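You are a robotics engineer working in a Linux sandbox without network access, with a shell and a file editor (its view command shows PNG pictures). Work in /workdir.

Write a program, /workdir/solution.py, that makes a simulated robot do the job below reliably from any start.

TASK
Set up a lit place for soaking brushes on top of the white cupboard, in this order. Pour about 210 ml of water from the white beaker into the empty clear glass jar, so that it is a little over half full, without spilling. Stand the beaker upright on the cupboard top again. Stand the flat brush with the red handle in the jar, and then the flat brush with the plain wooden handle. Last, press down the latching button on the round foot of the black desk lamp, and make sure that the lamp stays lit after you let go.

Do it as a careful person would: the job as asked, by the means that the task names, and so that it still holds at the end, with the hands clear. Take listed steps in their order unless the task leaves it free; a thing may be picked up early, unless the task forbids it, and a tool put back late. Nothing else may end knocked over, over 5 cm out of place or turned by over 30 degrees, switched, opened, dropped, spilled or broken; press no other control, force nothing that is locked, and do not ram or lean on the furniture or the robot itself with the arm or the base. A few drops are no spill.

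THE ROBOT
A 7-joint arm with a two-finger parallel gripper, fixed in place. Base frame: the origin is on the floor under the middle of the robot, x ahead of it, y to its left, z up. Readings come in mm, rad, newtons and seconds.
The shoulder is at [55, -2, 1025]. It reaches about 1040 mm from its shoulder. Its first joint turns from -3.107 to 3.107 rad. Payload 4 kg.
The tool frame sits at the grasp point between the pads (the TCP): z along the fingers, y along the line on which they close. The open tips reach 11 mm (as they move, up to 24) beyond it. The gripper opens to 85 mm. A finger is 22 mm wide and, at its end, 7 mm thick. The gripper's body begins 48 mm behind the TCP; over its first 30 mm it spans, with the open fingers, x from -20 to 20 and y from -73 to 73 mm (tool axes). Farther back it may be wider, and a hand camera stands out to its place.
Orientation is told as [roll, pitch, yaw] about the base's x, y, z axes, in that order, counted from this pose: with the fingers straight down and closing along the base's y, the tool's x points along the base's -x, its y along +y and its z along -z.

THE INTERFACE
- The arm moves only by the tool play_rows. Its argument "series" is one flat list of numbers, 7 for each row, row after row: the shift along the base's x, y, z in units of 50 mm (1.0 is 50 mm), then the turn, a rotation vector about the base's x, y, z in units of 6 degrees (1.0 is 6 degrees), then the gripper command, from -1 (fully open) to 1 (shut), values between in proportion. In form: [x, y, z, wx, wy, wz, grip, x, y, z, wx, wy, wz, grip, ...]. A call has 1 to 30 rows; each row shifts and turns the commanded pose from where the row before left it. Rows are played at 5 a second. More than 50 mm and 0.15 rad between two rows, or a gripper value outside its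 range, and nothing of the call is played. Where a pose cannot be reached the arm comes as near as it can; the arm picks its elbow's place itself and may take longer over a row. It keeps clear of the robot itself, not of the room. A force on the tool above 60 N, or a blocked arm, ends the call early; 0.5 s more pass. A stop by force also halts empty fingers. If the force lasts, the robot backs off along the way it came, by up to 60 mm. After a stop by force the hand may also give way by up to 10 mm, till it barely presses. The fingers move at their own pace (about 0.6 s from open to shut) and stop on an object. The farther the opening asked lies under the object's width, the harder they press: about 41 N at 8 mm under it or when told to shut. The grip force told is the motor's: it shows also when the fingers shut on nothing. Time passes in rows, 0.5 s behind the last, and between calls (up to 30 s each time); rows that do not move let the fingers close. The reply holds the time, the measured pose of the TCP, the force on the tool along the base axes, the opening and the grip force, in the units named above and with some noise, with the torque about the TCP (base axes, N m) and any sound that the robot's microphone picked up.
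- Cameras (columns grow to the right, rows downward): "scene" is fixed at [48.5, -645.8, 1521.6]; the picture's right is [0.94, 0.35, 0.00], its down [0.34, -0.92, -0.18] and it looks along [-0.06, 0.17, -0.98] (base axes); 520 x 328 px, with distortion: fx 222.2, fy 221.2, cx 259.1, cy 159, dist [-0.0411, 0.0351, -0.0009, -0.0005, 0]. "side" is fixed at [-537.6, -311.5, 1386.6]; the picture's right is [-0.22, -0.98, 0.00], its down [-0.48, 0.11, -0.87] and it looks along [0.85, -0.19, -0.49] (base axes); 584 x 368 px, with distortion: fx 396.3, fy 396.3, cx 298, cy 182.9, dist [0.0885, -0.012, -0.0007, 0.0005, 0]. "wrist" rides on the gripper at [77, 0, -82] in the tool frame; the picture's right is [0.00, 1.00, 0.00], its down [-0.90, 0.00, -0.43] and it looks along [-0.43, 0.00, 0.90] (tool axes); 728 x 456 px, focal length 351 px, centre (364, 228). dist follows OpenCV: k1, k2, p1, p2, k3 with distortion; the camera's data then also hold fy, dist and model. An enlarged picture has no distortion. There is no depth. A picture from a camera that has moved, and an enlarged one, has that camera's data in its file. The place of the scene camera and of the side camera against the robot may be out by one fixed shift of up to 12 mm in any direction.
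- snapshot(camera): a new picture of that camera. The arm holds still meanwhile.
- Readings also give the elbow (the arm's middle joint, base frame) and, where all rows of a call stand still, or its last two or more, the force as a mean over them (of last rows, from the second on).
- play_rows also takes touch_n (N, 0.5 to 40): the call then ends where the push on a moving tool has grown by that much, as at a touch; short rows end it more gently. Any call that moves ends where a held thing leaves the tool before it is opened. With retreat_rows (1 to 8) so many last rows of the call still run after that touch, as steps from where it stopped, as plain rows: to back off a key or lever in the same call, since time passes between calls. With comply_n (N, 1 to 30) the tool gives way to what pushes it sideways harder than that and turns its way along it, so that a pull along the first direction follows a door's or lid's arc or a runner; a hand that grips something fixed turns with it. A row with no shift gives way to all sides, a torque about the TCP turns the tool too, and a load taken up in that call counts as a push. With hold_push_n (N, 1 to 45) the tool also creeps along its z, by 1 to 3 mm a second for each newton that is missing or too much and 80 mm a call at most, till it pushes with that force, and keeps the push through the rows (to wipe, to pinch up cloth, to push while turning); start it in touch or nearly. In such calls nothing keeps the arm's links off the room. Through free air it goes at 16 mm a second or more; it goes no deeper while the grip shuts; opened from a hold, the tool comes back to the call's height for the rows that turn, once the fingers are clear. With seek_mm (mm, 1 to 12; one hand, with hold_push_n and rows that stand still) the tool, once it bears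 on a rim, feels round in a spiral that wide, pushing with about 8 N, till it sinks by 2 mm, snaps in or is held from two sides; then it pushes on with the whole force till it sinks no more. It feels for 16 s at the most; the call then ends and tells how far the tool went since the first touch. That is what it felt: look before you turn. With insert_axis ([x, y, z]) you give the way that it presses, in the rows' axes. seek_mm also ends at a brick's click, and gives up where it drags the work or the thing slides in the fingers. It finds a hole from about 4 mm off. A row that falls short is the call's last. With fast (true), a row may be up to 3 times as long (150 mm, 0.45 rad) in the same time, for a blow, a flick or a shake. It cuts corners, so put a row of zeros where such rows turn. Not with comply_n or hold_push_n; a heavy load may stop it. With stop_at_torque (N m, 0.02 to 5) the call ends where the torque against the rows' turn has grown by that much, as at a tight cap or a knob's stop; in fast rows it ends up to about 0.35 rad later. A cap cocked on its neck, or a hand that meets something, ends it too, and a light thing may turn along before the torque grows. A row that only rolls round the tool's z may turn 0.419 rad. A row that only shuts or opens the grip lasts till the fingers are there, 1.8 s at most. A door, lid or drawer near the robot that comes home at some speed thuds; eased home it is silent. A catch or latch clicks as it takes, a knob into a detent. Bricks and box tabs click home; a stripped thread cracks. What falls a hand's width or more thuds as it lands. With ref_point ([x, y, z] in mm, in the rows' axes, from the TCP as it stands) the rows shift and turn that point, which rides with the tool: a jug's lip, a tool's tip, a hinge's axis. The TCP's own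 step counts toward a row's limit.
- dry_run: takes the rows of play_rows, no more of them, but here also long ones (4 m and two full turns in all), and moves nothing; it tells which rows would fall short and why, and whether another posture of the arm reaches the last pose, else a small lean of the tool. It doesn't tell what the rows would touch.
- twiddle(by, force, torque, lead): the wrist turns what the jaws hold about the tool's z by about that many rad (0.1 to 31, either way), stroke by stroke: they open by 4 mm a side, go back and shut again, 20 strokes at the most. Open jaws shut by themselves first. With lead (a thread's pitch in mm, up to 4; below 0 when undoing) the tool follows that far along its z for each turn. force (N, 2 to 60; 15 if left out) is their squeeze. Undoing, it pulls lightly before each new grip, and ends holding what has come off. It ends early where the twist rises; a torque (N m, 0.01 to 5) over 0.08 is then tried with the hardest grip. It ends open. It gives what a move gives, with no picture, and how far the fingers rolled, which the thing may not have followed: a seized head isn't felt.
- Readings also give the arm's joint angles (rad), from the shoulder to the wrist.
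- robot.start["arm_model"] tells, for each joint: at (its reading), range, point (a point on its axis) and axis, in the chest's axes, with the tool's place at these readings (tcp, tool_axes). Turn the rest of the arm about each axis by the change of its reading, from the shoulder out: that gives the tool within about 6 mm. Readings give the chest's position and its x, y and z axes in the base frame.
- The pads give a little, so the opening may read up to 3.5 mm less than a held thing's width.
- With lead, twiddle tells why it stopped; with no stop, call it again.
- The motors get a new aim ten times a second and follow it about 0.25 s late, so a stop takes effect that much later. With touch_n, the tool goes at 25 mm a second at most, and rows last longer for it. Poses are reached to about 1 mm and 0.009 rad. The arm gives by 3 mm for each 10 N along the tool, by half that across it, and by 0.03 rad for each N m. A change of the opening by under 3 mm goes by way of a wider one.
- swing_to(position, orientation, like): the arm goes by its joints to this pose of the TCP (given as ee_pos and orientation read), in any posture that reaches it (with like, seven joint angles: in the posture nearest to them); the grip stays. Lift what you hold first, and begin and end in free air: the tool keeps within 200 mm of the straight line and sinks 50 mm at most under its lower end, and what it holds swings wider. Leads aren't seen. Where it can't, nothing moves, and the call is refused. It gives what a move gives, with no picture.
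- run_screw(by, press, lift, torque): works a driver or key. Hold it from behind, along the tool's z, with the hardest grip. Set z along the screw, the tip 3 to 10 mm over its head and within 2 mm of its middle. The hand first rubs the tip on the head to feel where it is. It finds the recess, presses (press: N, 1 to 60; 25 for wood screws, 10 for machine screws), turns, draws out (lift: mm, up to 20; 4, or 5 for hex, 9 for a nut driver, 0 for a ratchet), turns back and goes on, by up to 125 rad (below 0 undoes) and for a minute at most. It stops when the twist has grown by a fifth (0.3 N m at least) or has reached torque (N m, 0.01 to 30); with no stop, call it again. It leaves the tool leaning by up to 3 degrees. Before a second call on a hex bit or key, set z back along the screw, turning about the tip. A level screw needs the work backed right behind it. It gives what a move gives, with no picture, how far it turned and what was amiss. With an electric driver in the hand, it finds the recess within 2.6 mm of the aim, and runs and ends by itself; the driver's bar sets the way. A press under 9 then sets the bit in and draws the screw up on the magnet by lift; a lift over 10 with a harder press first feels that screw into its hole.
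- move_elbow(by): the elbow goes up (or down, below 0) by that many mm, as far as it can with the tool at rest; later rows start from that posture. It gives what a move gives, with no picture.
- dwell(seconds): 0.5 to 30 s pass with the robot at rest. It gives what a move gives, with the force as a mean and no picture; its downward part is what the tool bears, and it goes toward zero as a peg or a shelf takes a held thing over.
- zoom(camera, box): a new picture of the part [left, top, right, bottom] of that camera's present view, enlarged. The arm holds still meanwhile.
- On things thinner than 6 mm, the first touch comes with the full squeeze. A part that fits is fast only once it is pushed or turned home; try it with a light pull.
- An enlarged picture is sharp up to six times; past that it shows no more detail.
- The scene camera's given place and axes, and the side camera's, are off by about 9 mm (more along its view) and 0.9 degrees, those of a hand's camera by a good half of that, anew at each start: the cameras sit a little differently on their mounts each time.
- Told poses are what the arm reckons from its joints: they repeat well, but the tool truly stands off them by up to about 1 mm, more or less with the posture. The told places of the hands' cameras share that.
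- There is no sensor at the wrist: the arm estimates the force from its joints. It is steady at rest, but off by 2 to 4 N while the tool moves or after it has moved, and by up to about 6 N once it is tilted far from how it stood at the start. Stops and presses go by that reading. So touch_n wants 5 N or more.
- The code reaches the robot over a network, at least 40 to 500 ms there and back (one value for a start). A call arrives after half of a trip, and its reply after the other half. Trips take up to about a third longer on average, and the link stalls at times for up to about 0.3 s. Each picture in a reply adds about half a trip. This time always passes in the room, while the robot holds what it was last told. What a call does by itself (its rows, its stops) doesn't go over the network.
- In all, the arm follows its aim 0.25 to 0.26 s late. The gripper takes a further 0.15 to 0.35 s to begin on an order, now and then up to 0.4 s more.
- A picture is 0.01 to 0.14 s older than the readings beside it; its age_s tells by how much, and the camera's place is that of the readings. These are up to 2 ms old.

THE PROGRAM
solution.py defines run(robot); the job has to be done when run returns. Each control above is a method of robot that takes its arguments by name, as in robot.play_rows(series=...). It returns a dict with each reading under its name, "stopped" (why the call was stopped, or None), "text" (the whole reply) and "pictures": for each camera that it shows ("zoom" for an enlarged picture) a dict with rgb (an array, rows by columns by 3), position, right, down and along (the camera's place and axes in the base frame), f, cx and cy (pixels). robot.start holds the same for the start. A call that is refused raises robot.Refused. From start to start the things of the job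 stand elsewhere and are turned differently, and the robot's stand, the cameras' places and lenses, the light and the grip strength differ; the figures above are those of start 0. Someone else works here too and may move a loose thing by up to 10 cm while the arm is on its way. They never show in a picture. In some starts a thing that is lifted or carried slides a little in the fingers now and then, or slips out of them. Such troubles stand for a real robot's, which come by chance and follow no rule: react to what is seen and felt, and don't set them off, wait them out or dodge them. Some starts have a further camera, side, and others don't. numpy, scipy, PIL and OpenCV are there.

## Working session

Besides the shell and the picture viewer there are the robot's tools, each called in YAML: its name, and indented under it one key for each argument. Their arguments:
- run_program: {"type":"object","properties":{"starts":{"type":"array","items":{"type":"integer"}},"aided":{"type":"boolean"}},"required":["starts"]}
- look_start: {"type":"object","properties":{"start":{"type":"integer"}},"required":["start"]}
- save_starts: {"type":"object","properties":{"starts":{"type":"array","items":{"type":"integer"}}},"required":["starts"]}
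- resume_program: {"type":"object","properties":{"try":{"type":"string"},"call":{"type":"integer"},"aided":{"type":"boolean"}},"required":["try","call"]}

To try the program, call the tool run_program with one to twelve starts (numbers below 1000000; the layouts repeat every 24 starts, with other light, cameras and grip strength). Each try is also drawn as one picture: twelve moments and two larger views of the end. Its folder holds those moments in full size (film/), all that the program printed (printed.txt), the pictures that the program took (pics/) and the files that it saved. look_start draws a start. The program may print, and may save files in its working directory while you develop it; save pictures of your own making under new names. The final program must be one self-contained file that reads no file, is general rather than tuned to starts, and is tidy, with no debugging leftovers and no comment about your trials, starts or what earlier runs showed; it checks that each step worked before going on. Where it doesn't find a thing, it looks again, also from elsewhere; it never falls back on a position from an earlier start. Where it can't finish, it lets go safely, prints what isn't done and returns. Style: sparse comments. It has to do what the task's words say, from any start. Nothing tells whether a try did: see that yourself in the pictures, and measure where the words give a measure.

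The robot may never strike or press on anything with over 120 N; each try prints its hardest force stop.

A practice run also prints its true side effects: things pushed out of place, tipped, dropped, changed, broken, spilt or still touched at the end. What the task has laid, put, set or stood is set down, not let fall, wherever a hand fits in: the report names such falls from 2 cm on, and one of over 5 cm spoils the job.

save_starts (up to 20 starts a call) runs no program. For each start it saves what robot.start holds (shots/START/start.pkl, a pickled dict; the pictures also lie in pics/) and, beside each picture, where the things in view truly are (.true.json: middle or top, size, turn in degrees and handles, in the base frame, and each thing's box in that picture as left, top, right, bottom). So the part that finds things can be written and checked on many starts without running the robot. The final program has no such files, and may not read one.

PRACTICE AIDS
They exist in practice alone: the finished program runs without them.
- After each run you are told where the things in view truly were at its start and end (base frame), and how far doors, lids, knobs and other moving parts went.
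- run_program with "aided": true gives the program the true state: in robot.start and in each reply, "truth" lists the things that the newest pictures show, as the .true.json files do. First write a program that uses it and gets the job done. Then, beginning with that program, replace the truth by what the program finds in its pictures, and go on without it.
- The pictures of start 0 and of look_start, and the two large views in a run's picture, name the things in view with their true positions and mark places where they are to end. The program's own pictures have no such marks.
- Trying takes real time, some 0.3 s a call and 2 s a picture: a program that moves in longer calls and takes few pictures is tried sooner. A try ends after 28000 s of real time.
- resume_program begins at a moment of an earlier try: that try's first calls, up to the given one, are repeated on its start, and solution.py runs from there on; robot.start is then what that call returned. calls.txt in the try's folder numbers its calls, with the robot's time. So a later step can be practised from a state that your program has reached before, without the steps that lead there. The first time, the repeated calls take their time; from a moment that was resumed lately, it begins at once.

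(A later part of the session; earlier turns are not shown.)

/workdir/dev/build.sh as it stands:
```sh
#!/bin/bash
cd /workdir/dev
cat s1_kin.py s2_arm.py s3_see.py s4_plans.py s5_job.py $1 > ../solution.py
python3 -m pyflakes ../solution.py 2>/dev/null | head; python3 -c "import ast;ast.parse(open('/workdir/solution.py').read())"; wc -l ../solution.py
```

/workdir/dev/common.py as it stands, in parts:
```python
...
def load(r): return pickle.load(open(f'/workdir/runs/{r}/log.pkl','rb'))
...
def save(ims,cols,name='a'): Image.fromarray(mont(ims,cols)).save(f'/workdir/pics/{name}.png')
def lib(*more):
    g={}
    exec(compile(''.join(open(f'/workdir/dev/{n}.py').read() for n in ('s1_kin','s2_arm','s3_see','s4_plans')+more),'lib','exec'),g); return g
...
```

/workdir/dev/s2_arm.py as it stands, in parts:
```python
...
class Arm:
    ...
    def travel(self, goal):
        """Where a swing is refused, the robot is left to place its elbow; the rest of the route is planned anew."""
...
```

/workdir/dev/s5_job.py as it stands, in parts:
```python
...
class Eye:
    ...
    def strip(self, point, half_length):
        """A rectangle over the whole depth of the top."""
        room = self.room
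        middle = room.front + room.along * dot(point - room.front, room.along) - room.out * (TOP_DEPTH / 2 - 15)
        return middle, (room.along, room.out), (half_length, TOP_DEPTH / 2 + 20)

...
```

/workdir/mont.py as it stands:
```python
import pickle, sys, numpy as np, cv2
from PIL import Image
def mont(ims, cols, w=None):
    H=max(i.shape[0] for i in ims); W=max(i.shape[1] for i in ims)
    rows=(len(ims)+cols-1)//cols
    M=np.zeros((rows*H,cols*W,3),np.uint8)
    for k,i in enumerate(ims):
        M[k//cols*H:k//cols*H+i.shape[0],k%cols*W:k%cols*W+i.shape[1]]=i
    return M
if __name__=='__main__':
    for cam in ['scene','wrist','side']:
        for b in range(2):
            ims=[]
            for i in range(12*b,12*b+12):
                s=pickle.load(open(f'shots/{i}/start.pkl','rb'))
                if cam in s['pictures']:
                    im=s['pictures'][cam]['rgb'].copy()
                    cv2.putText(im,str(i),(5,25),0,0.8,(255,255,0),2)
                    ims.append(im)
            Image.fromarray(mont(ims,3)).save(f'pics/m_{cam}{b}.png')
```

```bash
cd /workdir/dev; cat > t_travel4.py <<'EOF'
from common import *
import sys
g=lib()
for r in sys.argv[1:]:
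    st,room,log=pickle.load(open(f'/workdir/runs/{r}/travel.pkl','rb')); K=g['Kinematics'](st)
    calls=[l.split() for l in open(f'/workdir/runs/{r}/calls.txt') if l.strip()]
    mv=[c for c in calls if c[2]!='snapshot']
    done=[(i,e) for i,e in enumerate(log) if e[0] in('swing_to','play_rows') and e[3] is not None]
    mv=mv[-len(done):]; print(r); T={i:c for c,(i,e) in zip(mv,done)}
    for i,e in enumerate(log):
        if e[0]=='fail' or (i in T and (e[4] or (e[2] is not None and np.abs(e[3]-e[2]).max()>0.3))): print('  ',T.get(i),e[0],e[1],e[2] if e[2] is None else np.array(e[2]),e[3],e[4])
EOF
python3 t_travel4.py 049_start189 049_start192 | cut -c1-330; ls ../runs/049_start189/pics | grep -c png
```

```text
049_start189
   None fail [-0.31  0.65  0.01  1.31  2.75 -1.33  2.01] [-1.1   0.3   0.    1.65 -0.8   0.98  1.49] None there is no clear way for the arm
   None fail [-0.31  0.65  0.01  1.31  2.75 -1.33  2.01] [-1.32  0.01  0.    1.92 -0.56  0.98  1.63] None there is no clear way for the arm
   None fail [-0.31  0.65  0.01  1.31  2.75 -1.33  2.01] [-1.32  0.01  0.    1.92 -0.56  0.98  1.63] None there is no clear way for the arm
   ['169', '438.6', 's', 'swing_to'] swing_to [-0.58 -0.    0.11  1.89  0.01  0.87  1.92] [-1.32  0.01  0.    1.92 -0.56  0.98  1.63] [-0.9   0.    0.43  1.93 -0.56  0.98  1.63] []
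   ['170', '438.6', 's', 'snapshot'] swing_to [-0.9   0.    0.43  1.93 -0.56  0.98  1.63] [-1.32  0.01  0.    1.92 -0.56  0.98  1.63] [-0.9   0.    0.43  1.93 -0.56  0.98  1.63] []
   ['243', '619.0', 's', 'swing_to'] swing_to [-0.27  0.26 -0.48  1.99 -2.67 -0.67 -0.84] [-0.45 -0.18 -0.37  1.88 -1.27 -0.66 -0.99] [-0.29 -0.02 -0.34  1.91 -1.68 -0.73 -0.87] ['stopped: the held thing left the tool; the commanded pose is now the measured one']
   None fail [-0.29 -0.02 -0.34  1.91 -1.68 -0.73 -0.87] [-1.32  0.01  0.    1.92  2.58 -0.98 -1.51] None the arm was stopped on its way
   ['245', '628.2', 's', 'swing_to'] swing_to [-0.52 -0.04 -0.06  1.93 -1.08  0.15  0.45] [-1.32  0.01  0.    1.92 -0.56  0.98  1.63] [-0.9   0.    0.43  1.94 -0.57  0.98  1.64] []
049_start192
56
```

View /workdir/runs/049_start189/film.png

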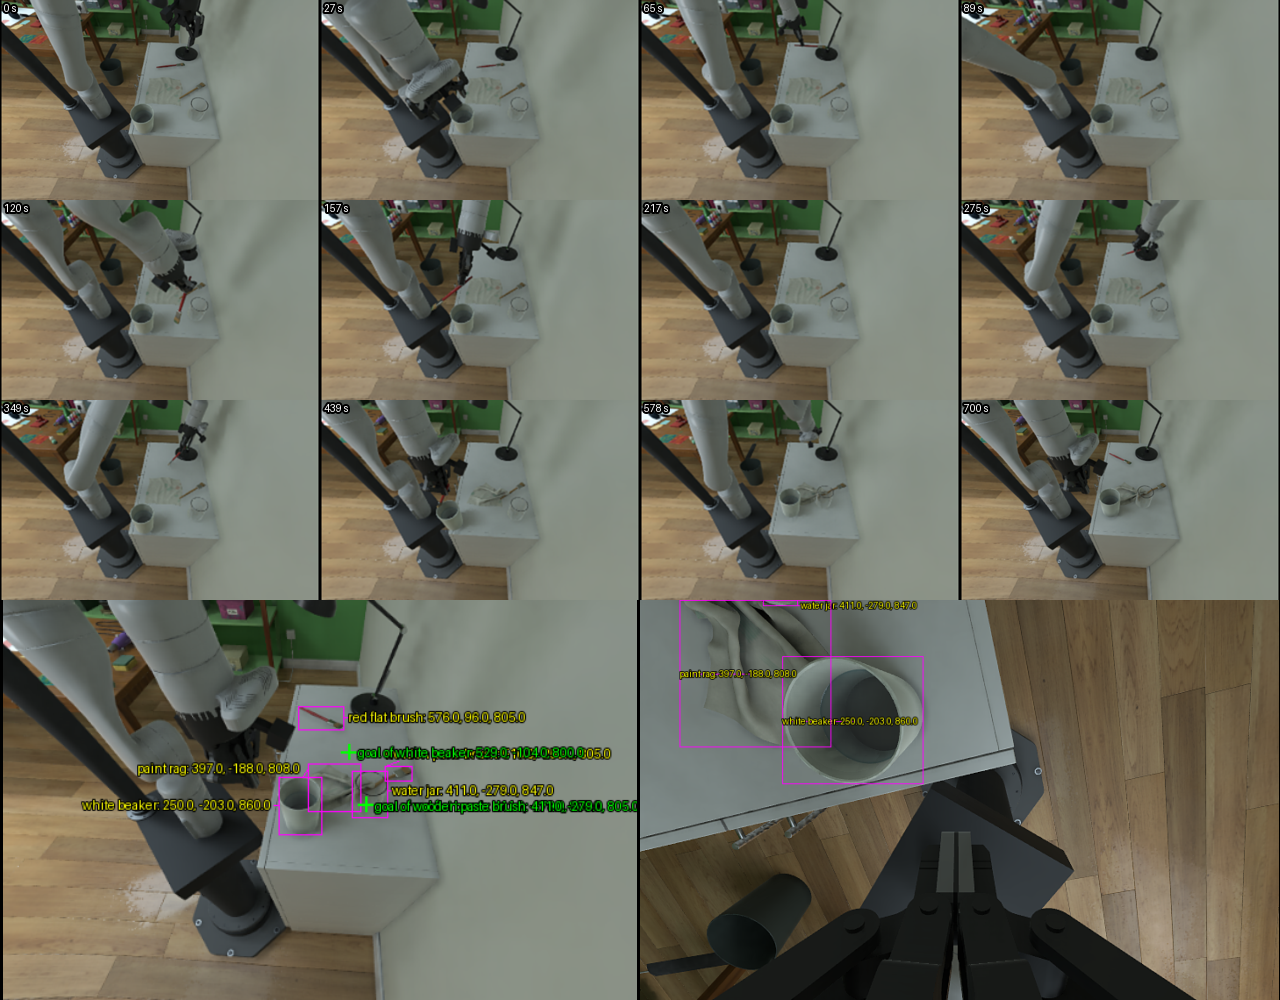

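```bash
cd /workdir/dev; python3 - <<'EOF'
from common import *
import glob
ims=[]
for r,idx in (('049_start189',range(10,56,3)),('049_start192',range(10,72,8))):
    fs=sorted(glob.glob(f'/workdir/runs/{r}/pics/*wrist.png')); print(len(fs))
    for i in idx:
        if i<len(fs):
            im=cv2.resize(cv2.imread(fs[i])[...,::-1],(300,188)); cv2.putText(im,r[-3:]+' '+str(i)+' '+fs[i].split('/')[-1][:3],(5,18),0,0.55,(255,255,0),2); ims.append(im)
save(ims,6)
EOF
```

```text
54
72
```

View /workdir/pics/a.png

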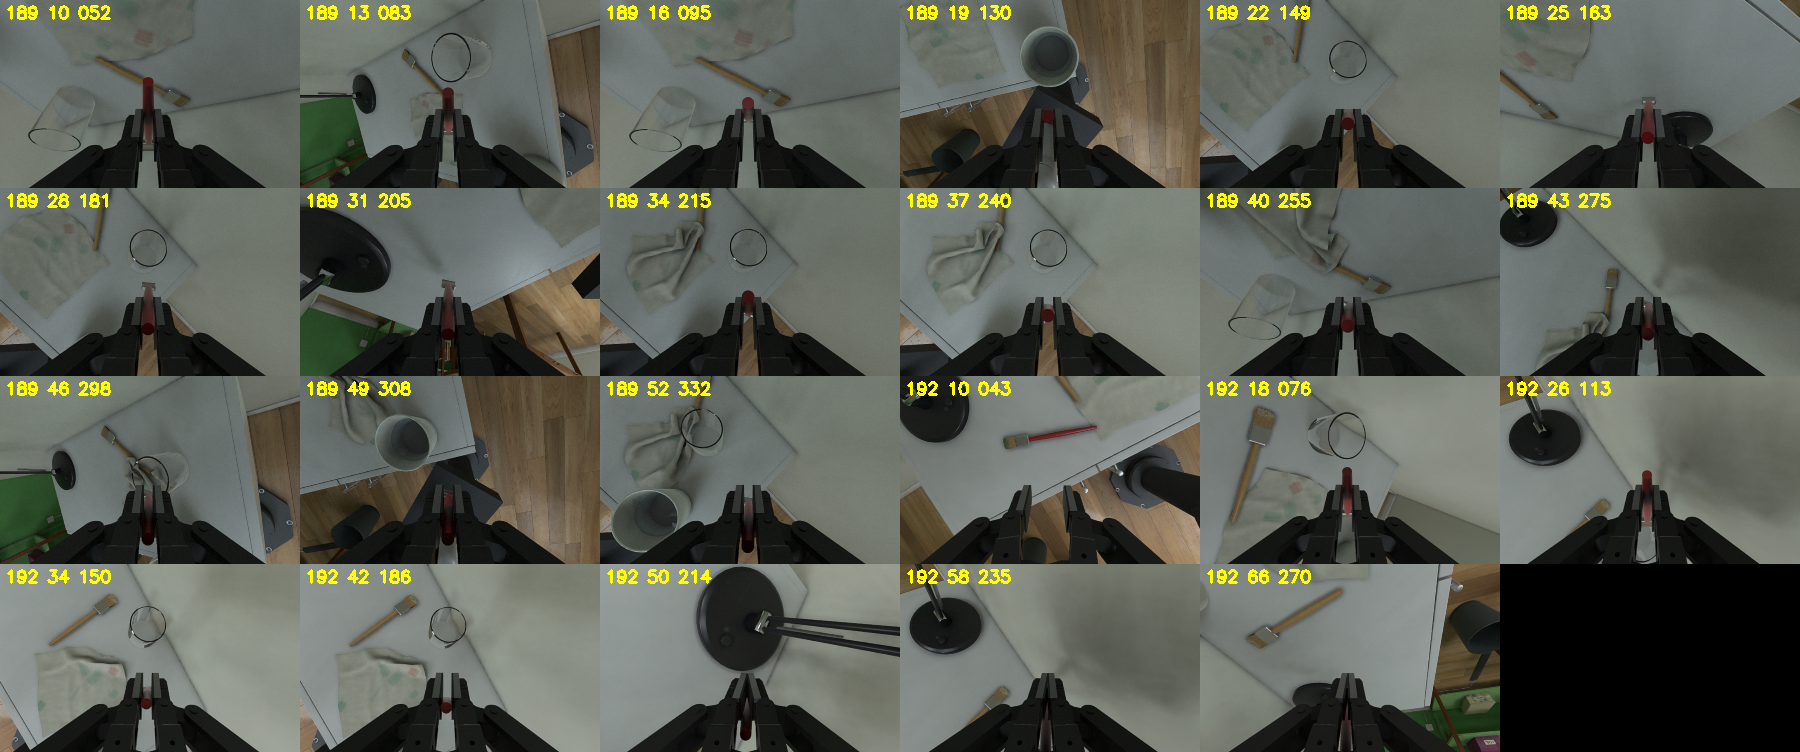

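```bash
cd /workdir/dev; mkdir -p bak4; cp s*_*.py bak4/; ./build.sh trace.py
```

```text
1951 ../solution.py
```

run_program:
  starts: [305,306,307,308,309,310,311,312,313,314,315,319]
  aided: false

```text
start 305: the program ran to its end; ended at 352 s after 145 calls; force stops 0; side effects: none; picture: runs/050_start305/film.png
truly, at the start (base frame, mm): white beaker middle [407.0, -493.0, 860.0], turned 171.0 degrees; water jar middle [594.0, -476.0, 847.0], turned 11.0 degrees; supply cupboard top top [600.0, -246.0, 800.0], turned -135.0 degrees; red flat brush middle [682.0, -211.0, 805.0], turned -28.0 degrees; water jar top [594.0, -476.0, 805.0], turned 11.0 degrees; wooden paste brush middle [612.0, -294.0, 805.0], turned 141.0 degrees; desk lamp switch middle [786.0, -144.0, 822.0], slid to -0.0 (shut 0.0, open 2.0); paint rag middle [467.0, -289.0, 801.0], its own corners [[321.0, -290.0, 801.0], [457.0, -429.0, 801.0], [598.0, -291.0, 801.0], [464.0, -153.0, 802.0]], 100% lying open
truly, at the end (base frame, mm): white beaker middle [406.0, -494.0, 860.0], turned 171.0 degrees; water jar middle [594.0, -476.0, 847.0], turned 11.0 degrees; supply cupboard top top [600.0, -246.0, 800.0], turned -135.0 degrees; red flat brush middle [606.0, -456.0, 886.0], turned -113.0 degrees; water jar top [594.0, -476.0, 805.0], turned 11.0 degrees; wooden paste brush middle [567.0, -460.0, 904.0], turned -33.0 degrees; desk lamp switch middle [786.0, -144.0, 822.0], slid to -0.0 (shut 0.0, open 2.0); paint rag middle [468.0, -288.0, 801.0], its own corners [[322.0, -288.0, 801.0], [458.0, -428.0, 801.0], [598.0, -292.0, 803.0], [465.0, -152.0, 802.0]], 100% lying open
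truly, parts that move: desk lamp switch slides from 0 (shut) to 2 (open) mm: -0 at the start, -0 to 1.5 on the way, -0 at the end; left supply cupboard door turns from 0 (shut) to 108 (open) degrees: 0 at the start, 0 to 0 on the way, 0 at the end; right supply cupboard door turns from 0 (shut) to 108 (open) degrees: 0 at the start, 0 to 0 on the way, 0 at the end
The jar holds about 207 ml.
Both brushes stand in the water and the lamp is lit.

start 306: the program ran to its end; ended at 301 s after 136 calls; force stops 0; side effects: none; picture: runs/050_start306/film.png
truly, at the start (base frame, mm): white beaker middle [361.0, -517.0, 860.0], turned 139.0 degrees; water jar middle [444.0, -435.0, 847.0], turned 161.0 degrees; supply cupboard top top [529.0, -175.0, 800.0], turned -135.0 degrees; red flat brush middle [479.0, -51.0, 805.0], turned 115.0 degrees; wooden paste brush middle [600.0, -237.0, 805.0], turned 4.0 degrees; desk lamp switch middle [715.0, -74.0, 822.0], slid to -0.0 (shut 0.0, open 2.0); paint rag middle [396.0, -218.0, 801.0], its own corners [[250.0, -220.0, 801.0], [387.0, -358.0, 801.0], [528.0, -221.0, 801.0], [392.0, -83.0, 802.0]], 100% lying open; desk lamp middle [697.0, 10.0, 1028.0], turned -135.0 degrees
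truly, at the end (base frame, mm): white beaker middle [359.0, -517.0, 860.0], turned 139.0 degrees; water jar middle [444.0, -435.0, 847.0], turned 161.0 degrees; supply cupboard top top [529.0, -175.0, 800.0], turned -135.0 degrees; red flat brush middle [423.0, -447.0, 886.0], turned 36.0 degrees; wooden paste brush middle [453.0, -466.0, 903.0], turned 103.0 degrees; desk lamp switch middle [715.0, -74.0, 822.0], slid to -0.0 (shut 0.0, open 2.0); paint rag middle [396.0, -218.0, 801.0], its own corners [[250.0, -220.0, 801.0], [387.0, -358.0, 801.0], [528.0, -221.0, 802.0], [392.0, -83.0, 802.0]], 100% lying open
truly, parts that move: desk lamp switch slides from 0 (shut) to 2 (open) mm: -0 at the start, -0 to 1.7 on the way, -0 at the end; left supply cupboard door turns from 0 (shut) to 108 (open) degrees: 0 at the start, 0 to 0 on the way, 0 at the end; right supply cupboard door turns from 0 (shut) to 108 (open) degrees: 0 at the start, 0 to 0 on the way, 0 at the end
The jar holds about 208 ml.
Both brushes stand in the water and the lamp is lit.

start 307: the program ran to its end; ended at 366 s after 182 calls; force stops 0; side effects: none; picture: runs/050_start307/film.png
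truly, at the start (base frame, mm): white beaker middle [-1.0, -381.0, 860.0], turned 141.0 degrees; water jar middle [88.0, -641.0, 847.0], turned -95.0 degrees; supply cupboard top top [350.0, -498.0, 800.0], turned 180.0 degrees; red flat brush middle [427.0, -535.0, 805.0], turned 98.0 degrees; water jar top [88.0, -641.0, 805.0], turned -95.0 degrees; wooden paste brush middle [323.0, -582.0, 805.0], turned -107.0 degrees; desk lamp switch middle [553.0, -558.0, 822.0], slid to -0.0 (shut 0.0, open 2.0); paint rag middle [225.0, -434.0, 801.0], its own corners [[121.0, -332.0, 801.0], [120.0, -527.0, 801.0], [316.0, -529.0, 802.0], [318.0, -335.0, 802.0]], 100% lying open
truly, at the end (base frame, mm): white beaker middle [0.0, -382.0, 860.0], turned 152.0 degrees; water jar middle [88.0, -641.0, 847.0], turned -95.0 degrees; supply cupboard top top [350.0, -498.0, 800.0], turned 180.0 degrees; red flat brush middle [65.0, -636.0, 886.0], turned -10.0 degrees; water jar top [88.0, -641.0, 805.0], turned -95.0 degrees; wooden paste brush middle [71.0, -669.0, 900.0], turned 57.0 degrees; desk lamp switch middle [553.0, -558.0, 822.0], slid to -0.0 (shut 0.0, open 2.0); paint rag middle [225.0, -434.0, 801.0], its own corners [[121.0, -332.0, 801.0], [120.0, -527.0, 801.0], [316.0, -529.0, 802.0], [318.0, -335.0, 802.0]], 100% lying open
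truly, parts that move: desk lamp switch slides from 0 (shut) to 2 (open) mm: -0 at the start, -0 to 2 on the way, -0 at the end; right supply cupboard door turns from 0 (shut) to 108 (open) degrees: 0 at the start, 0 to 0 on the way, 0 at the end; left supply cupboard door turns from 0 (shut) to 108 (open) degrees: 0 at the start, 0 to 0 on the way, 0 at the end
The jar holds about 208 ml.
Trying again: the arm was stopped on its way.
The red brush has slipped out of the fingers.
Trying again: the red brush has been moved.
Both brushes stand in the water and the lamp is lit.

start 308: the program ran to its end; ended at 353 s after 163 calls; force stops 0; side effects: none; picture: runs/050_start308/film.png
truly, at the start (base frame, mm): white beaker middle [171.0, -317.0, 860.0], turned 155.0 degrees; water jar middle [439.0, -396.0, 847.0], turned -65.0 degrees; supply cupboard top top [458.0, -175.0, 800.0], turned -135.0 degrees; red flat brush middle [460.0, -83.0, 805.0], turned -61.0 degrees; water jar top [439.0, -396.0, 805.0], turned -65.0 degrees; wooden paste brush middle [583.0, -230.0, 805.0], turned 88.0 degrees; desk lamp switch middle [644.0, -74.0, 822.0], slid to -0.0 (shut 0.0, open 2.0); desk lamp middle [626.0, 10.0, 1028.0], turned -135.0 degrees; paint rag middle [325.0, -218.0, 801.0], its own corners [[179.0, -220.0, 801.0], [316.0, -358.0, 801.0], [457.0, -221.0, 802.0], [321.0, -83.0, 802.0]], 100% lying open
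truly, at the end (base frame, mm): white beaker middle [170.0, -320.0, 860.0], turned 153.0 degrees; water jar middle [439.0, -396.0, 847.0], turned -65.0 degrees; supply cupboard top top [458.0, -175.0, 800.0], turned -135.0 degrees; red flat brush middle [457.0, -381.0, 886.0], turned -141.0 degrees; water jar top [439.0, -396.0, 805.0], turned -65.0 degrees; wooden paste brush middle [470.0, -404.0, 904.0], turned 169.0 degrees; desk lamp switch middle [644.0, -74.0, 822.0], slid to -0.0 (shut 0.0, open 2.0); paint rag middle [325.0, -218.0, 801.0], its own corners [[179.0, -220.0, 801.0], [316.0, -358.0, 801.0], [457.0, -221.0, 802.0], [321.0, -83.0, 802.0]], 100% lying open
truly, parts that move: desk lamp switch slides from 0 (shut) to 2 (open) mm: -0 at the start, -0 to 1.7 on the way, -0 at the end; right supply cupboard door turns from 0 (shut) to 108 (open) degrees: 0 at the start, 0 to 0 on the way, 0 at the end; left supply cupboard door turns from 0 (shut) to 108 (open) degrees: 0 at the start, 0 to 0 on the way, 0 at the end
The jar holds about 208 ml.
Both brushes stand in the water and the lamp is lit.

start 309: the program ran to its end; ended at 293 s after 140 calls; force stops 0; side effects: none; picture: runs/050_start309/film.png
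truly, at the start (base frame, mm): white beaker middle [173.0, -249.0, 860.0], turned 119.0 degrees; water jar middle [402.0, -370.0, 847.0], turned -37.0 degrees; supply cupboard top top [529.0, -104.0, 800.0], turned -135.0 degrees; red flat brush middle [578.0, -16.0, 805.0], turned -31.0 degrees; water jar top [402.0, -370.0, 805.0], turned -37.0 degrees; wooden paste brush middle [515.0, -260.0, 805.0], turned -6.0 degrees; desk lamp switch middle [715.0, -3.0, 822.0], slid to -0.0 (shut 0.0, open 2.0); paint rag middle [396.0, -148.0, 801.0], its own corners [[250.0, -149.0, 801.0], [387.0, -287.0, 801.0], [528.0, -150.0, 802.0], [391.0, -12.0, 802.0]], 100% lying open; desk lamp middle [697.0, 81.0, 1028.0], turned -135.0 degrees
truly, at the end (base frame, mm): white beaker middle [175.0, -251.0, 860.0], turned 115.0 degrees; water jar middle [402.0, -370.0, 847.0], turned -37.0 degrees; supply cupboard top top [529.0, -104.0, 800.0], turned -135.0 degrees; red flat brush middle [425.0, -364.0, 886.0], turned -165.0 degrees; water jar top [402.0, -370.0, 805.0], turned -37.0 degrees; wooden paste brush middle [401.0, -337.0, 904.0], turned -80.0 degrees; paint rag middle [396.0, -148.0, 801.0], its own corners [[250.0, -149.0, 801.0], [387.0, -287.0, 801.0], [528.0, -150.0, 802.0], [391.0, -12.0, 802.0]], 100% lying open
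truly, parts that move: desk lamp switch slides from 0 (shut) to 2 (open) mm: -0 at the start, -0 to 1.7 on the way, -0 at the end; right supply cupboard door turns from 0 (shut) to 108 (open) degrees: 0 at the start, 0 to 0 on the way, 0 at the end; left supply cupboard door turns from 0 (shut) to 108 (open) degrees: 0 at the start, 0 to 0 on the way, 0 at the end
The jar holds about 211 ml.
Both brushes stand in the water and the lamp is lit.

start 310: the program ran to its end; ended at 316 s after 150 calls; force stops 0; side effects: none; picture: runs/050_start310/film.png
truly, at the start (base frame, mm): white beaker middle [227.0, -370.0, 860.0], turned 140.0 degrees; water jar middle [410.0, -378.0, 847.0], turned 64.0 degrees; supply cupboard top top [494.0, -140.0, 800.0], turned -135.0 degrees; red flat brush middle [473.0, -31.0, 805.0], turned 177.0 degrees; water jar top [410.0, -378.0, 805.0], turned 64.0 degrees; wooden paste brush middle [576.0, -223.0, 805.0], turned -115.0 degrees; paint rag middle [360.0, -183.0, 801.0], its own corners [[214.0, -184.0, 801.0], [351.0, -323.0, 801.0], [492.0, -186.0, 802.0], [356.0, -47.0, 802.0]], 100% lying open
truly, at the end (base frame, mm): white beaker middle [228.0, -370.0, 860.0], turned 137.0 degrees; water jar middle [410.0, -378.0, 847.0], turned 64.0 degrees; supply cupboard top top [494.0, -140.0, 800.0], turned -135.0 degrees; red flat brush middle [433.0, -378.0, 886.0], turned 180.0 degrees; water jar top [410.0, -378.0, 805.0], turned 64.0 degrees; wooden paste brush middle [409.0, -346.0, 904.0], turned -88.0 degrees; desk lamp switch middle [680.0, -38.0, 822.0], slid to -0.0 (shut 0.0, open 2.0); paint rag middle [360.0, -183.0, 801.0], its own corners [[214.0, -184.0, 801.0], [351.0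, -323.0, 801.0], [492.0, -186.0, 802.0], [356.0, -47.0, 802.0]], 100% lying open
truly, parts that move: desk lamp switch slides from 0 (shut) to 2 (open) mm: -0 at the start, -0 to 1.7 on the way, -0 at the end; left supply cupboard door turns from 0 (shut) to 108 (open) degrees: 0 at the start, 0 to 0 on the way, 0 at the end; right supply cupboard door turns from 0 (shut) to 108 (open) degrees: 0 at the start, 0 to 0 on the way, 0 at the end
The jar holds about 211 ml.
Both brushes stand in the water and the lamp is lit.

start 311: the program ran to its end; ended at 258 s after 131 calls; force stops 0; side effects: none; picture: runs/050_start311/film.png
truly, at the start (base frame, mm): white beaker middle [274.0, -483.0, 860.0], turned 172.0 degrees; water jar middle [435.0, -549.0, 847.0], turned 38.0 degrees; supply cupboard top top [529.0, -246.0, 800.0], turned -135.0 degrees; red flat brush middle [545.0, -129.0, 805.0], turned 149.0 degrees; water jar top [435.0, -549.0, 805.0], turned 38.0 degrees; wooden paste brush middle [542.0, -301.0, 806.0], turned -33.0 degrees; desk lamp switch middle [715.0, -144.0, 822.0], slid to -0.0 (shut 0.0, open 2.0); paint rag middle [396.0, -289.0, 801.0], its own corners [[250.0, -290.0, 801.0], [387.0, -429.0, 801.0], [528.0, -292.0, 801.0], [392.0, -153.0, 802.0]], 100% lying open
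truly, at the end (base frame, mm): white beaker middle [280.0, -482.0, 860.0], turned 180.0 degrees; water jar middle [435.0, -549.0, 847.0], turned 38.0 degrees; supply cupboard top top [529.0, -246.0, 800.0], turned -135.0 degrees; red flat brush middle [416.0, -564.0, 886.0], turned 35.0 degrees; water jar top [435.0, -549.0, 805.0], turned 38.0 degrees; wooden paste brush middle [443.0, -580.0, 901.0], turned 99.0 degrees; desk lamp switch middle [715.0, -144.0, 822.0], slid to -0.0 (shut 0.0, open 2.0); paint rag middle [398.0, -287.0, 801.0], its own corners [[252.0, -291.0, 801.0], [391.0, -427.0, 801.0], [530.0, -288.0, 802.0], [392.0, -152.0, 802.0]], 100% lying open
truly, parts that move: desk lamp switch slides from 0 (shut) to 2 (open) mm: -0 at the start, -0 to 1.6 on the way, -0 at the end; right supply cupboard door turns from 0 (shut) to 108 (open) degrees: 0 at the start, 0 to 0 on the way, 0 at the end; left supply cupboard door turns from 0 (shut) to 108 (open) degrees: 0 at the start, 0 to 0 on the way, 0 at the end
The jar holds about 210 ml.
Both brushes stand in the water and the lamp is lit.

start 312: the program ran to its end; ended at 306 s after 157 calls; force stops 0; side effects: none; picture: runs/050_start312/film.png
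truly, at the start (base frame, mm): white beaker middle [29.0, -477.0, 860.0], turned -25.0 degrees; water jar middle [243.0, -741.0, 847.0], turned -20.0 degrees; supply cupboard top top [350.0, -598.0, 800.0], turned 180.0 degrees; red flat brush middle [429.0, -552.0, 805.0], turned 89.0 degrees; water jar top [243.0, -741.0, 805.0], turned -20.0 degrees; wooden paste brush middle [341.0, -625.0, 805.0], turned -81.0 degrees; desk lamp switch middle [553.0, -658.0, 822.0], slid to -0.0 (shut 0.0, open 2.0); paint rag middle [225.0, -534.0, 801.0], its own corners [[121.0, -432.0, 801.0], [120.0, -627.0, 801.0], [316.0, -630.0, 802.0], [318.0, -435.0, 802.0]], 100% lying open
truly, at the end (base frame, mm): white beaker middle [30.0, -474.0, 860.0], turned -26.0 degrees; water jar middle [243.0, -741.0, 847.0], turned -20.0 degrees; supply cupboard top top [350.0, -598.0, 800.0], turned 180.0 degrees; red flat brush middle [221.0, -748.0, 887.0], turned 21.0 degrees; water jar top [243.0, -741.0, 805.0], turned -20.0 degrees; wooden paste brush middle [241.0, -773.0, 902.0], turned 86.0 degrees; desk lamp switch middle [553.0, -658.0, 822.0], slid to -0.0 (shut 0.0, open 2.0); paint rag middle [226.0, -536.0, 801.0], its own corners [[121.0, -435.0, 801.0], [123.0, -630.0, 801.0], [319.0, -630.0, 802.0], [317.0, -437.0, 802.0]], 100% lying open
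truly, parts that move: desk lamp switch slides from 0 (shut) to 2 (open) mm: -0 at the start, -0 to 1.6 on the way, -0 at the end; right supply cupboard door turns from 0 (shut) to 108 (open) degrees: 0 at the start, 0 to 0 on the way, 0 at the end; left supply cupboard door turns from 0 (shut) to 108 (open) degrees: 0 at the start, 0 to 0 on the way, 0 at the end
The jar holds about 208 ml.
Trying again: the fingers have missed the red brush.
Both brushes stand in the water and the lamp is lit.

start 313: the program ran to its end; ended at 306 s after 149 calls; force stops 0; side effects: none; picture: runs/050_start313/film.png
truly, at the start (base frame, mm): white beaker middle [447.0, -575.0, 860.0], turned 49.0 degrees; water jar middle [555.0, -496.0, 847.0], turned -101.0 degrees; supply cupboard top top [600.0, -246.0, 800.0], turned -135.0 degrees; red flat brush middle [615.0, -72.0, 805.0], turned 137.0 degrees; water jar top [555.0, -496.0, 805.0], turned -101.0 degrees; wooden paste brush middle [629.0, -355.0, 805.0], turned -46.0 degrees; desk lamp switch middle [786.0, -144.0, 822.0], slid to -0.0 (shut 0.0, open 2.0)
truly, at the end (base frame, mm): white beaker middle [448.0, -575.0, 860.0], turned 49.0 degrees; water jar middle [555.0, -496.0, 847.0], turned -101.0 degrees; supply cupboard top top [600.0, -246.0, 800.0], turned -135.0 degrees; red flat brush middle [534.0, -507.0, 886.0], turned 35.0 degrees; water jar top [555.0, -496.0, 805.0], turned -101.0 degrees; wooden paste brush middle [563.0, -527.0, 904.0], turned 109.0 degrees; desk lamp switch middle [786.0, -144.0, 822.0], slid to -0.0 (shut 0.0, open 2.0); paint rag middle [467.0, -289.0, 801.0], its own corners [[320.0, -290.0, 801.0], [457.0, -429.0, 801.0], [599.0, -292.0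, 802.0], [462.0, -153.0, 802.0]], 100% lying open
truly, parts that move: desk lamp switch slides from 0 (shut) to 2 (open) mm: -0 at the start, -0 to 2 on the way, -0 at the end; left supply cupboard door turns from 0 (shut) to 108 (open) degrees: 0 at the start, 0 to 0 on the way, 0 at the end; right supply cupboard door turns from 0 (shut) to 108 (open) degrees: 0 at the start, 0 to 0 on the way, 0 at the end
The jar holds about 211 ml.
Trying again: the red brush has been moved.
Both brushes stand in the water and the lamp is lit.

start 314: the program ran to its end; ended at 399 s after 194 calls; force stops 0; side effects: spilled 6 ml or g; spilled 18 ml, which were soaked up; beaker was dropped, not set down; something was spilt; picture: runs/050_start314/film.png
truly, at the start (base frame, mm): white beaker middle [56.0, -640.0, 860.0], turned 12.0 degrees; water jar middle [95.0, -426.0, 847.0], turned 135.0 degrees; supply cupboard top top [400.0, -498.0, 800.0], turned -180.0 degrees; red flat brush middle [504.0, -543.0, 805.0], turned -98.0 degrees; water jar top [95.0, -426.0, 805.0], turned 135.0 degrees; wooden paste brush middle [273.0, -590.0, 805.0], turned 85.0 degrees; desk lamp switch middle [603.0, -558.0, 822.0], slid to -0.0 (shut 0.0, open 2.0); paint rag middle [275.0, -434.0, 801.0], its own corners [[171.0, -332.0, 801.0], [170.0, -527.0, 801.0], [367.0, -529.0, 802.0], [368.0, -335.0, 802.0]], 100% lying open
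truly, at the end (base frame, mm): white beaker middle [112.0, -551.0, 860.0], turned 57.0 degrees; water jar middle [95.0, -426.0, 847.0], turned 135.0 degrees; supply cupboard top top [400.0, -498.0, 800.0], turned -180.0 degrees; red flat brush middle [108.0, -446.0, 887.0], turned 119.0 degrees; wooden paste brush middle [67.0, -442.0, 903.0], turned 23.0 degrees; desk lamp switch middle [603.0, -558.0, 822.0], slid to -0.0 (shut 0.0, open 2.0); paint rag middle [275.0, -434.0, 801.0], its own corners [[171.0, -332.0, 801.0], [170.0, -527.0, 801.0], [367.0, -529.0, 801.0], [368.0, -335.0, 802.0]], 100% lying open
truly, parts that move: desk lamp switch slides from 0 (shut) to 2 (open) mm: -0 at the start, -0 to 1.4 on the way, -0 at the end; right supply cupboard door turns from 0 (shut) to 108 (open) degrees: 0 at the start, 0 to 0 on the way, 0 at the end; left supply cupboard door turns from 0 (shut) to 108 (open) degrees: 0 at the start, 0 to 0 on the way, 0 at the end
Pouring was interrupted: the arm was stopped on its way.
The beaker has slipped out of the fingers.
The jar holds about 209 ml.
Both brushes stand in the water and the lamp is lit, but about 27 ml of water seem to have been spilled.

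start 315: the program ran to its end; ended at 295 s after 148 calls; force stops 0; side effects: none; picture: runs/050_start315/film.png
truly, at the start (base frame, mm): white beaker middle [383.0, -505.0, 860.0], turned 106.0 degrees; water jar middle [578.0, -457.0, 847.0], turned 2.0 degrees; supply cupboard top top [600.0, -246.0, 800.0], turned -135.0 degrees; red flat brush middle [573.0, -120.0, 805.0], turned -45.0 degrees; water jar top [578.0, -457.0, 805.0], turned 2.0 degrees; wooden paste brush middle [613.0, -290.0, 805.0], turned 127.0 degrees; desk lamp switch middle [786.0, -144.0, 822.0], slid to -0.0 (shut 0.0, open 2.0); paint rag middle [466.0, -289.0, 801.0], its own corners [[320.0, -290.0, 801.0], [457.0, -429.0, 801.0], [598.0, -292.0, 802.0], [462.0, -153.0, 802.0]], 100% lying open
truly, at the end (base frame, mm): white beaker middle [383.0, -506.0, 860.0], turned 104.0 degrees; water jar middle [578.0, -457.0, 847.0], turned 2.0 degrees; supply cupboard top top [600.0, -246.0, 800.0], turned -135.0 degrees; red flat brush middle [599.0, -447.0, 886.0], turned -156.0 degrees; water jar top [578.0, -457.0, 805.0], turned 2.0 degrees; wooden paste brush middle [594.0, -485.0, 903.0], turned 115.0 degrees; desk lamp switch middle [786.0, -144.0, 822.0], slid to -0.0 (shut 0.0, open 2.0); paint rag middle [468.0, -290.0, 801.0], its own corners [[322.0, -290.0, 801.0], [458.0, -430.0, 801.0], [600.0, -294.0, 802.0], [465.0, -154.0, 802.0]], 100% lying open
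truly, parts that move: desk lamp switch slides from 0 (shut) to 2 (open) mm: -0 at the start, -0 to 1.5 on the way, -0 at the end; right supply cupboard door turns from 0 (shut) to 108 (open) degrees: 0 at the start, 0 to 0 on the way, 0 at the end; left supply cupboard door turns from 0 (shut) to 108 (open) degrees: 0 at the start, 0 to 0 on the way, 0 at the end
The jar holds about 207 ml.
Both brushes stand in the water and the lamp is lit.

start 319: the program ran to its end; ended at 252 s after 112 calls; force stops 0; side effects: beaker tipped; beaker on the floor; spilled 347 ml or g; beaker was dropped, not set down; something was spilt; picture: runs/050_start319/film.png
truly, at the start (base frame, mm): white beaker middle [228.0, -372.0, 860.0], turned -3.0 degrees; water jar middle [335.0, -453.0, 847.0], turned 13.0 degrees; supply cupboard top top [494.0, -140.0, 800.0], turned -135.0 degrees; red flat brush middle [590.0, -141.0, 805.0], turned 129.0 degrees; water jar top [335.0, -453.0, 805.0], turned 13.0 degrees; wooden paste brush middle [482.0, -255.0, 806.0], turned 125.0 degrees; desk lamp switch middle [680.0, -38.0, 822.0], slid to -0.0 (shut 0.0, open 2.0); paint rag middle [360.0, -183.0, 801.0], its own corners [[214.0, -184.0, 801.0], [351.0, -323.0, 801.0], [492.0, -186.0, 802.0], [356.0, -47.0, 802.0]], 100% lying open; desk lamp middle [662.0, 46.0, 1028.0], turned -135.0 degrees
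truly, at the end (base frame, mm): white beaker middle [46.0, -423.0, 60.0], turned 47.0 degrees; water jar middle [335.0, -453.0, 847.0], turned 13.0 degrees; supply cupboard top top [494.0, -140.0, 800.0], turned -135.0 degrees; red flat brush middle [590.0, -141.0, 805.0], turned 129.0 degrees; water jar top [335.0, -453.0, 805.0], turned 13.0 degrees; wooden paste brush middle [482.0, -255.0, 806.0], turned 125.0 degrees; paint rag middle [360.0, -183.0, 801.0], its own corners [[214.0, -184.0, 801.0], [351.0, -323.0, 801.0], [492.0, -186.0, 802.0], [356.0, -47.0, 802.0]], 100% lying open
truly, parts that move: desk lamp switch slides from 0 (shut) to 2 (open) mm: -0 at the start, -0 to -0 on the way, -0 at the end
Pouring was interrupted: the arm was stopped on its way.
The beaker has slipped out of the fingers.
Trying again: the beaker is not to be seen.
Stopped: the beaker is not to be seen. Not done: pouring the water and standing the beaker down; standing the red brush in the jar; standing the wooden brush in the jar; switching the lamp on; checking that the brushes still stand.
```

```bash
cd /workdir; ls; ls runs | tail -30; ls dev; wc -l dev/s*.py
```

```text
dev
mont.py
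pics
runs
shots
solution.py
start0
summ.py
summ2.py
045_start199
046_start185
046_start187
046_start189
046_start192
046_start193
046_start199
047_start150
047_start163
047_start174
047_start199
048_start150
049_start150
049_start163
049_start174
049_start189
049_start192
049_start199
050_start305
050_start306
050_start307
050_start308
050_start309
050_start310
050_start311
050_start312
050_start313
050_start314
050_start315
050_start319
aid.py
badA.pkl
badB.pkl
badC.pkl
bak1
bak2
bak3
bak4
base.py
build.sh
common.py
ends.py
kin0.py
m1.py
margins.py
mk_bh.py
mounts.pkl
ortho.py
p1.py
p2.py
p3.py
p4.py
p5.py
pourtest.py
pv.py
s1_kin.py
s2_arm.py
s3_see.py
s4_plans.old
s4_plans.py
s5_job.py
show.py
t_bad.py
t_bad2.py
t_bh.py
t_bh2.py
t_bh3.py
t_bh4.py
t_brush.py
t_brush2.py
t_brush3.py
t_brush4.py
t_btn.py
t_chk.py
t_front.py
t_front2.py
t_front3.py
t_front4.py
t_front5.py
t_gap.py
t_hand.py
t_held.py
t_held2.py
t_held3.py
t_held4.py
t_held5.py
t_held6.py
t_held7.py
t_held8.py
t_held9.py
t_ik.py
t_inhand.py
t_jarlast.py
t_kin.py
t_knock.py
t_l0.py
t_land.py
t_mask.py
t_mast.py
t_mast2.py
t_mem.py
t_ortho.py
t_over.py
t_plan.py
t_plan2.py
t_plan3.py
t_plan4.py
t_plan5.py
t_rad.py
t_ready.py
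t_ring.py
t_show.py
t_slide.py
t_travel.py
t_travel2.py
t_travel3.py
t_travel4.py
t_water.py
trace.py
var.py
variant.json
x_188.py
x_199.py
x_drag.py
x_lift.py
x_peek.py
x_slip.py
x_travel.py
x_travel2.py
x_travel3.py
  193 dev/s1_kin.py
  252 dev/s2_arm.py
  440 dev/s3_see.py
  379 dev/s4_plans.py
  616 dev/s5_job.py
   12 dev/show.py
 1892 total
```

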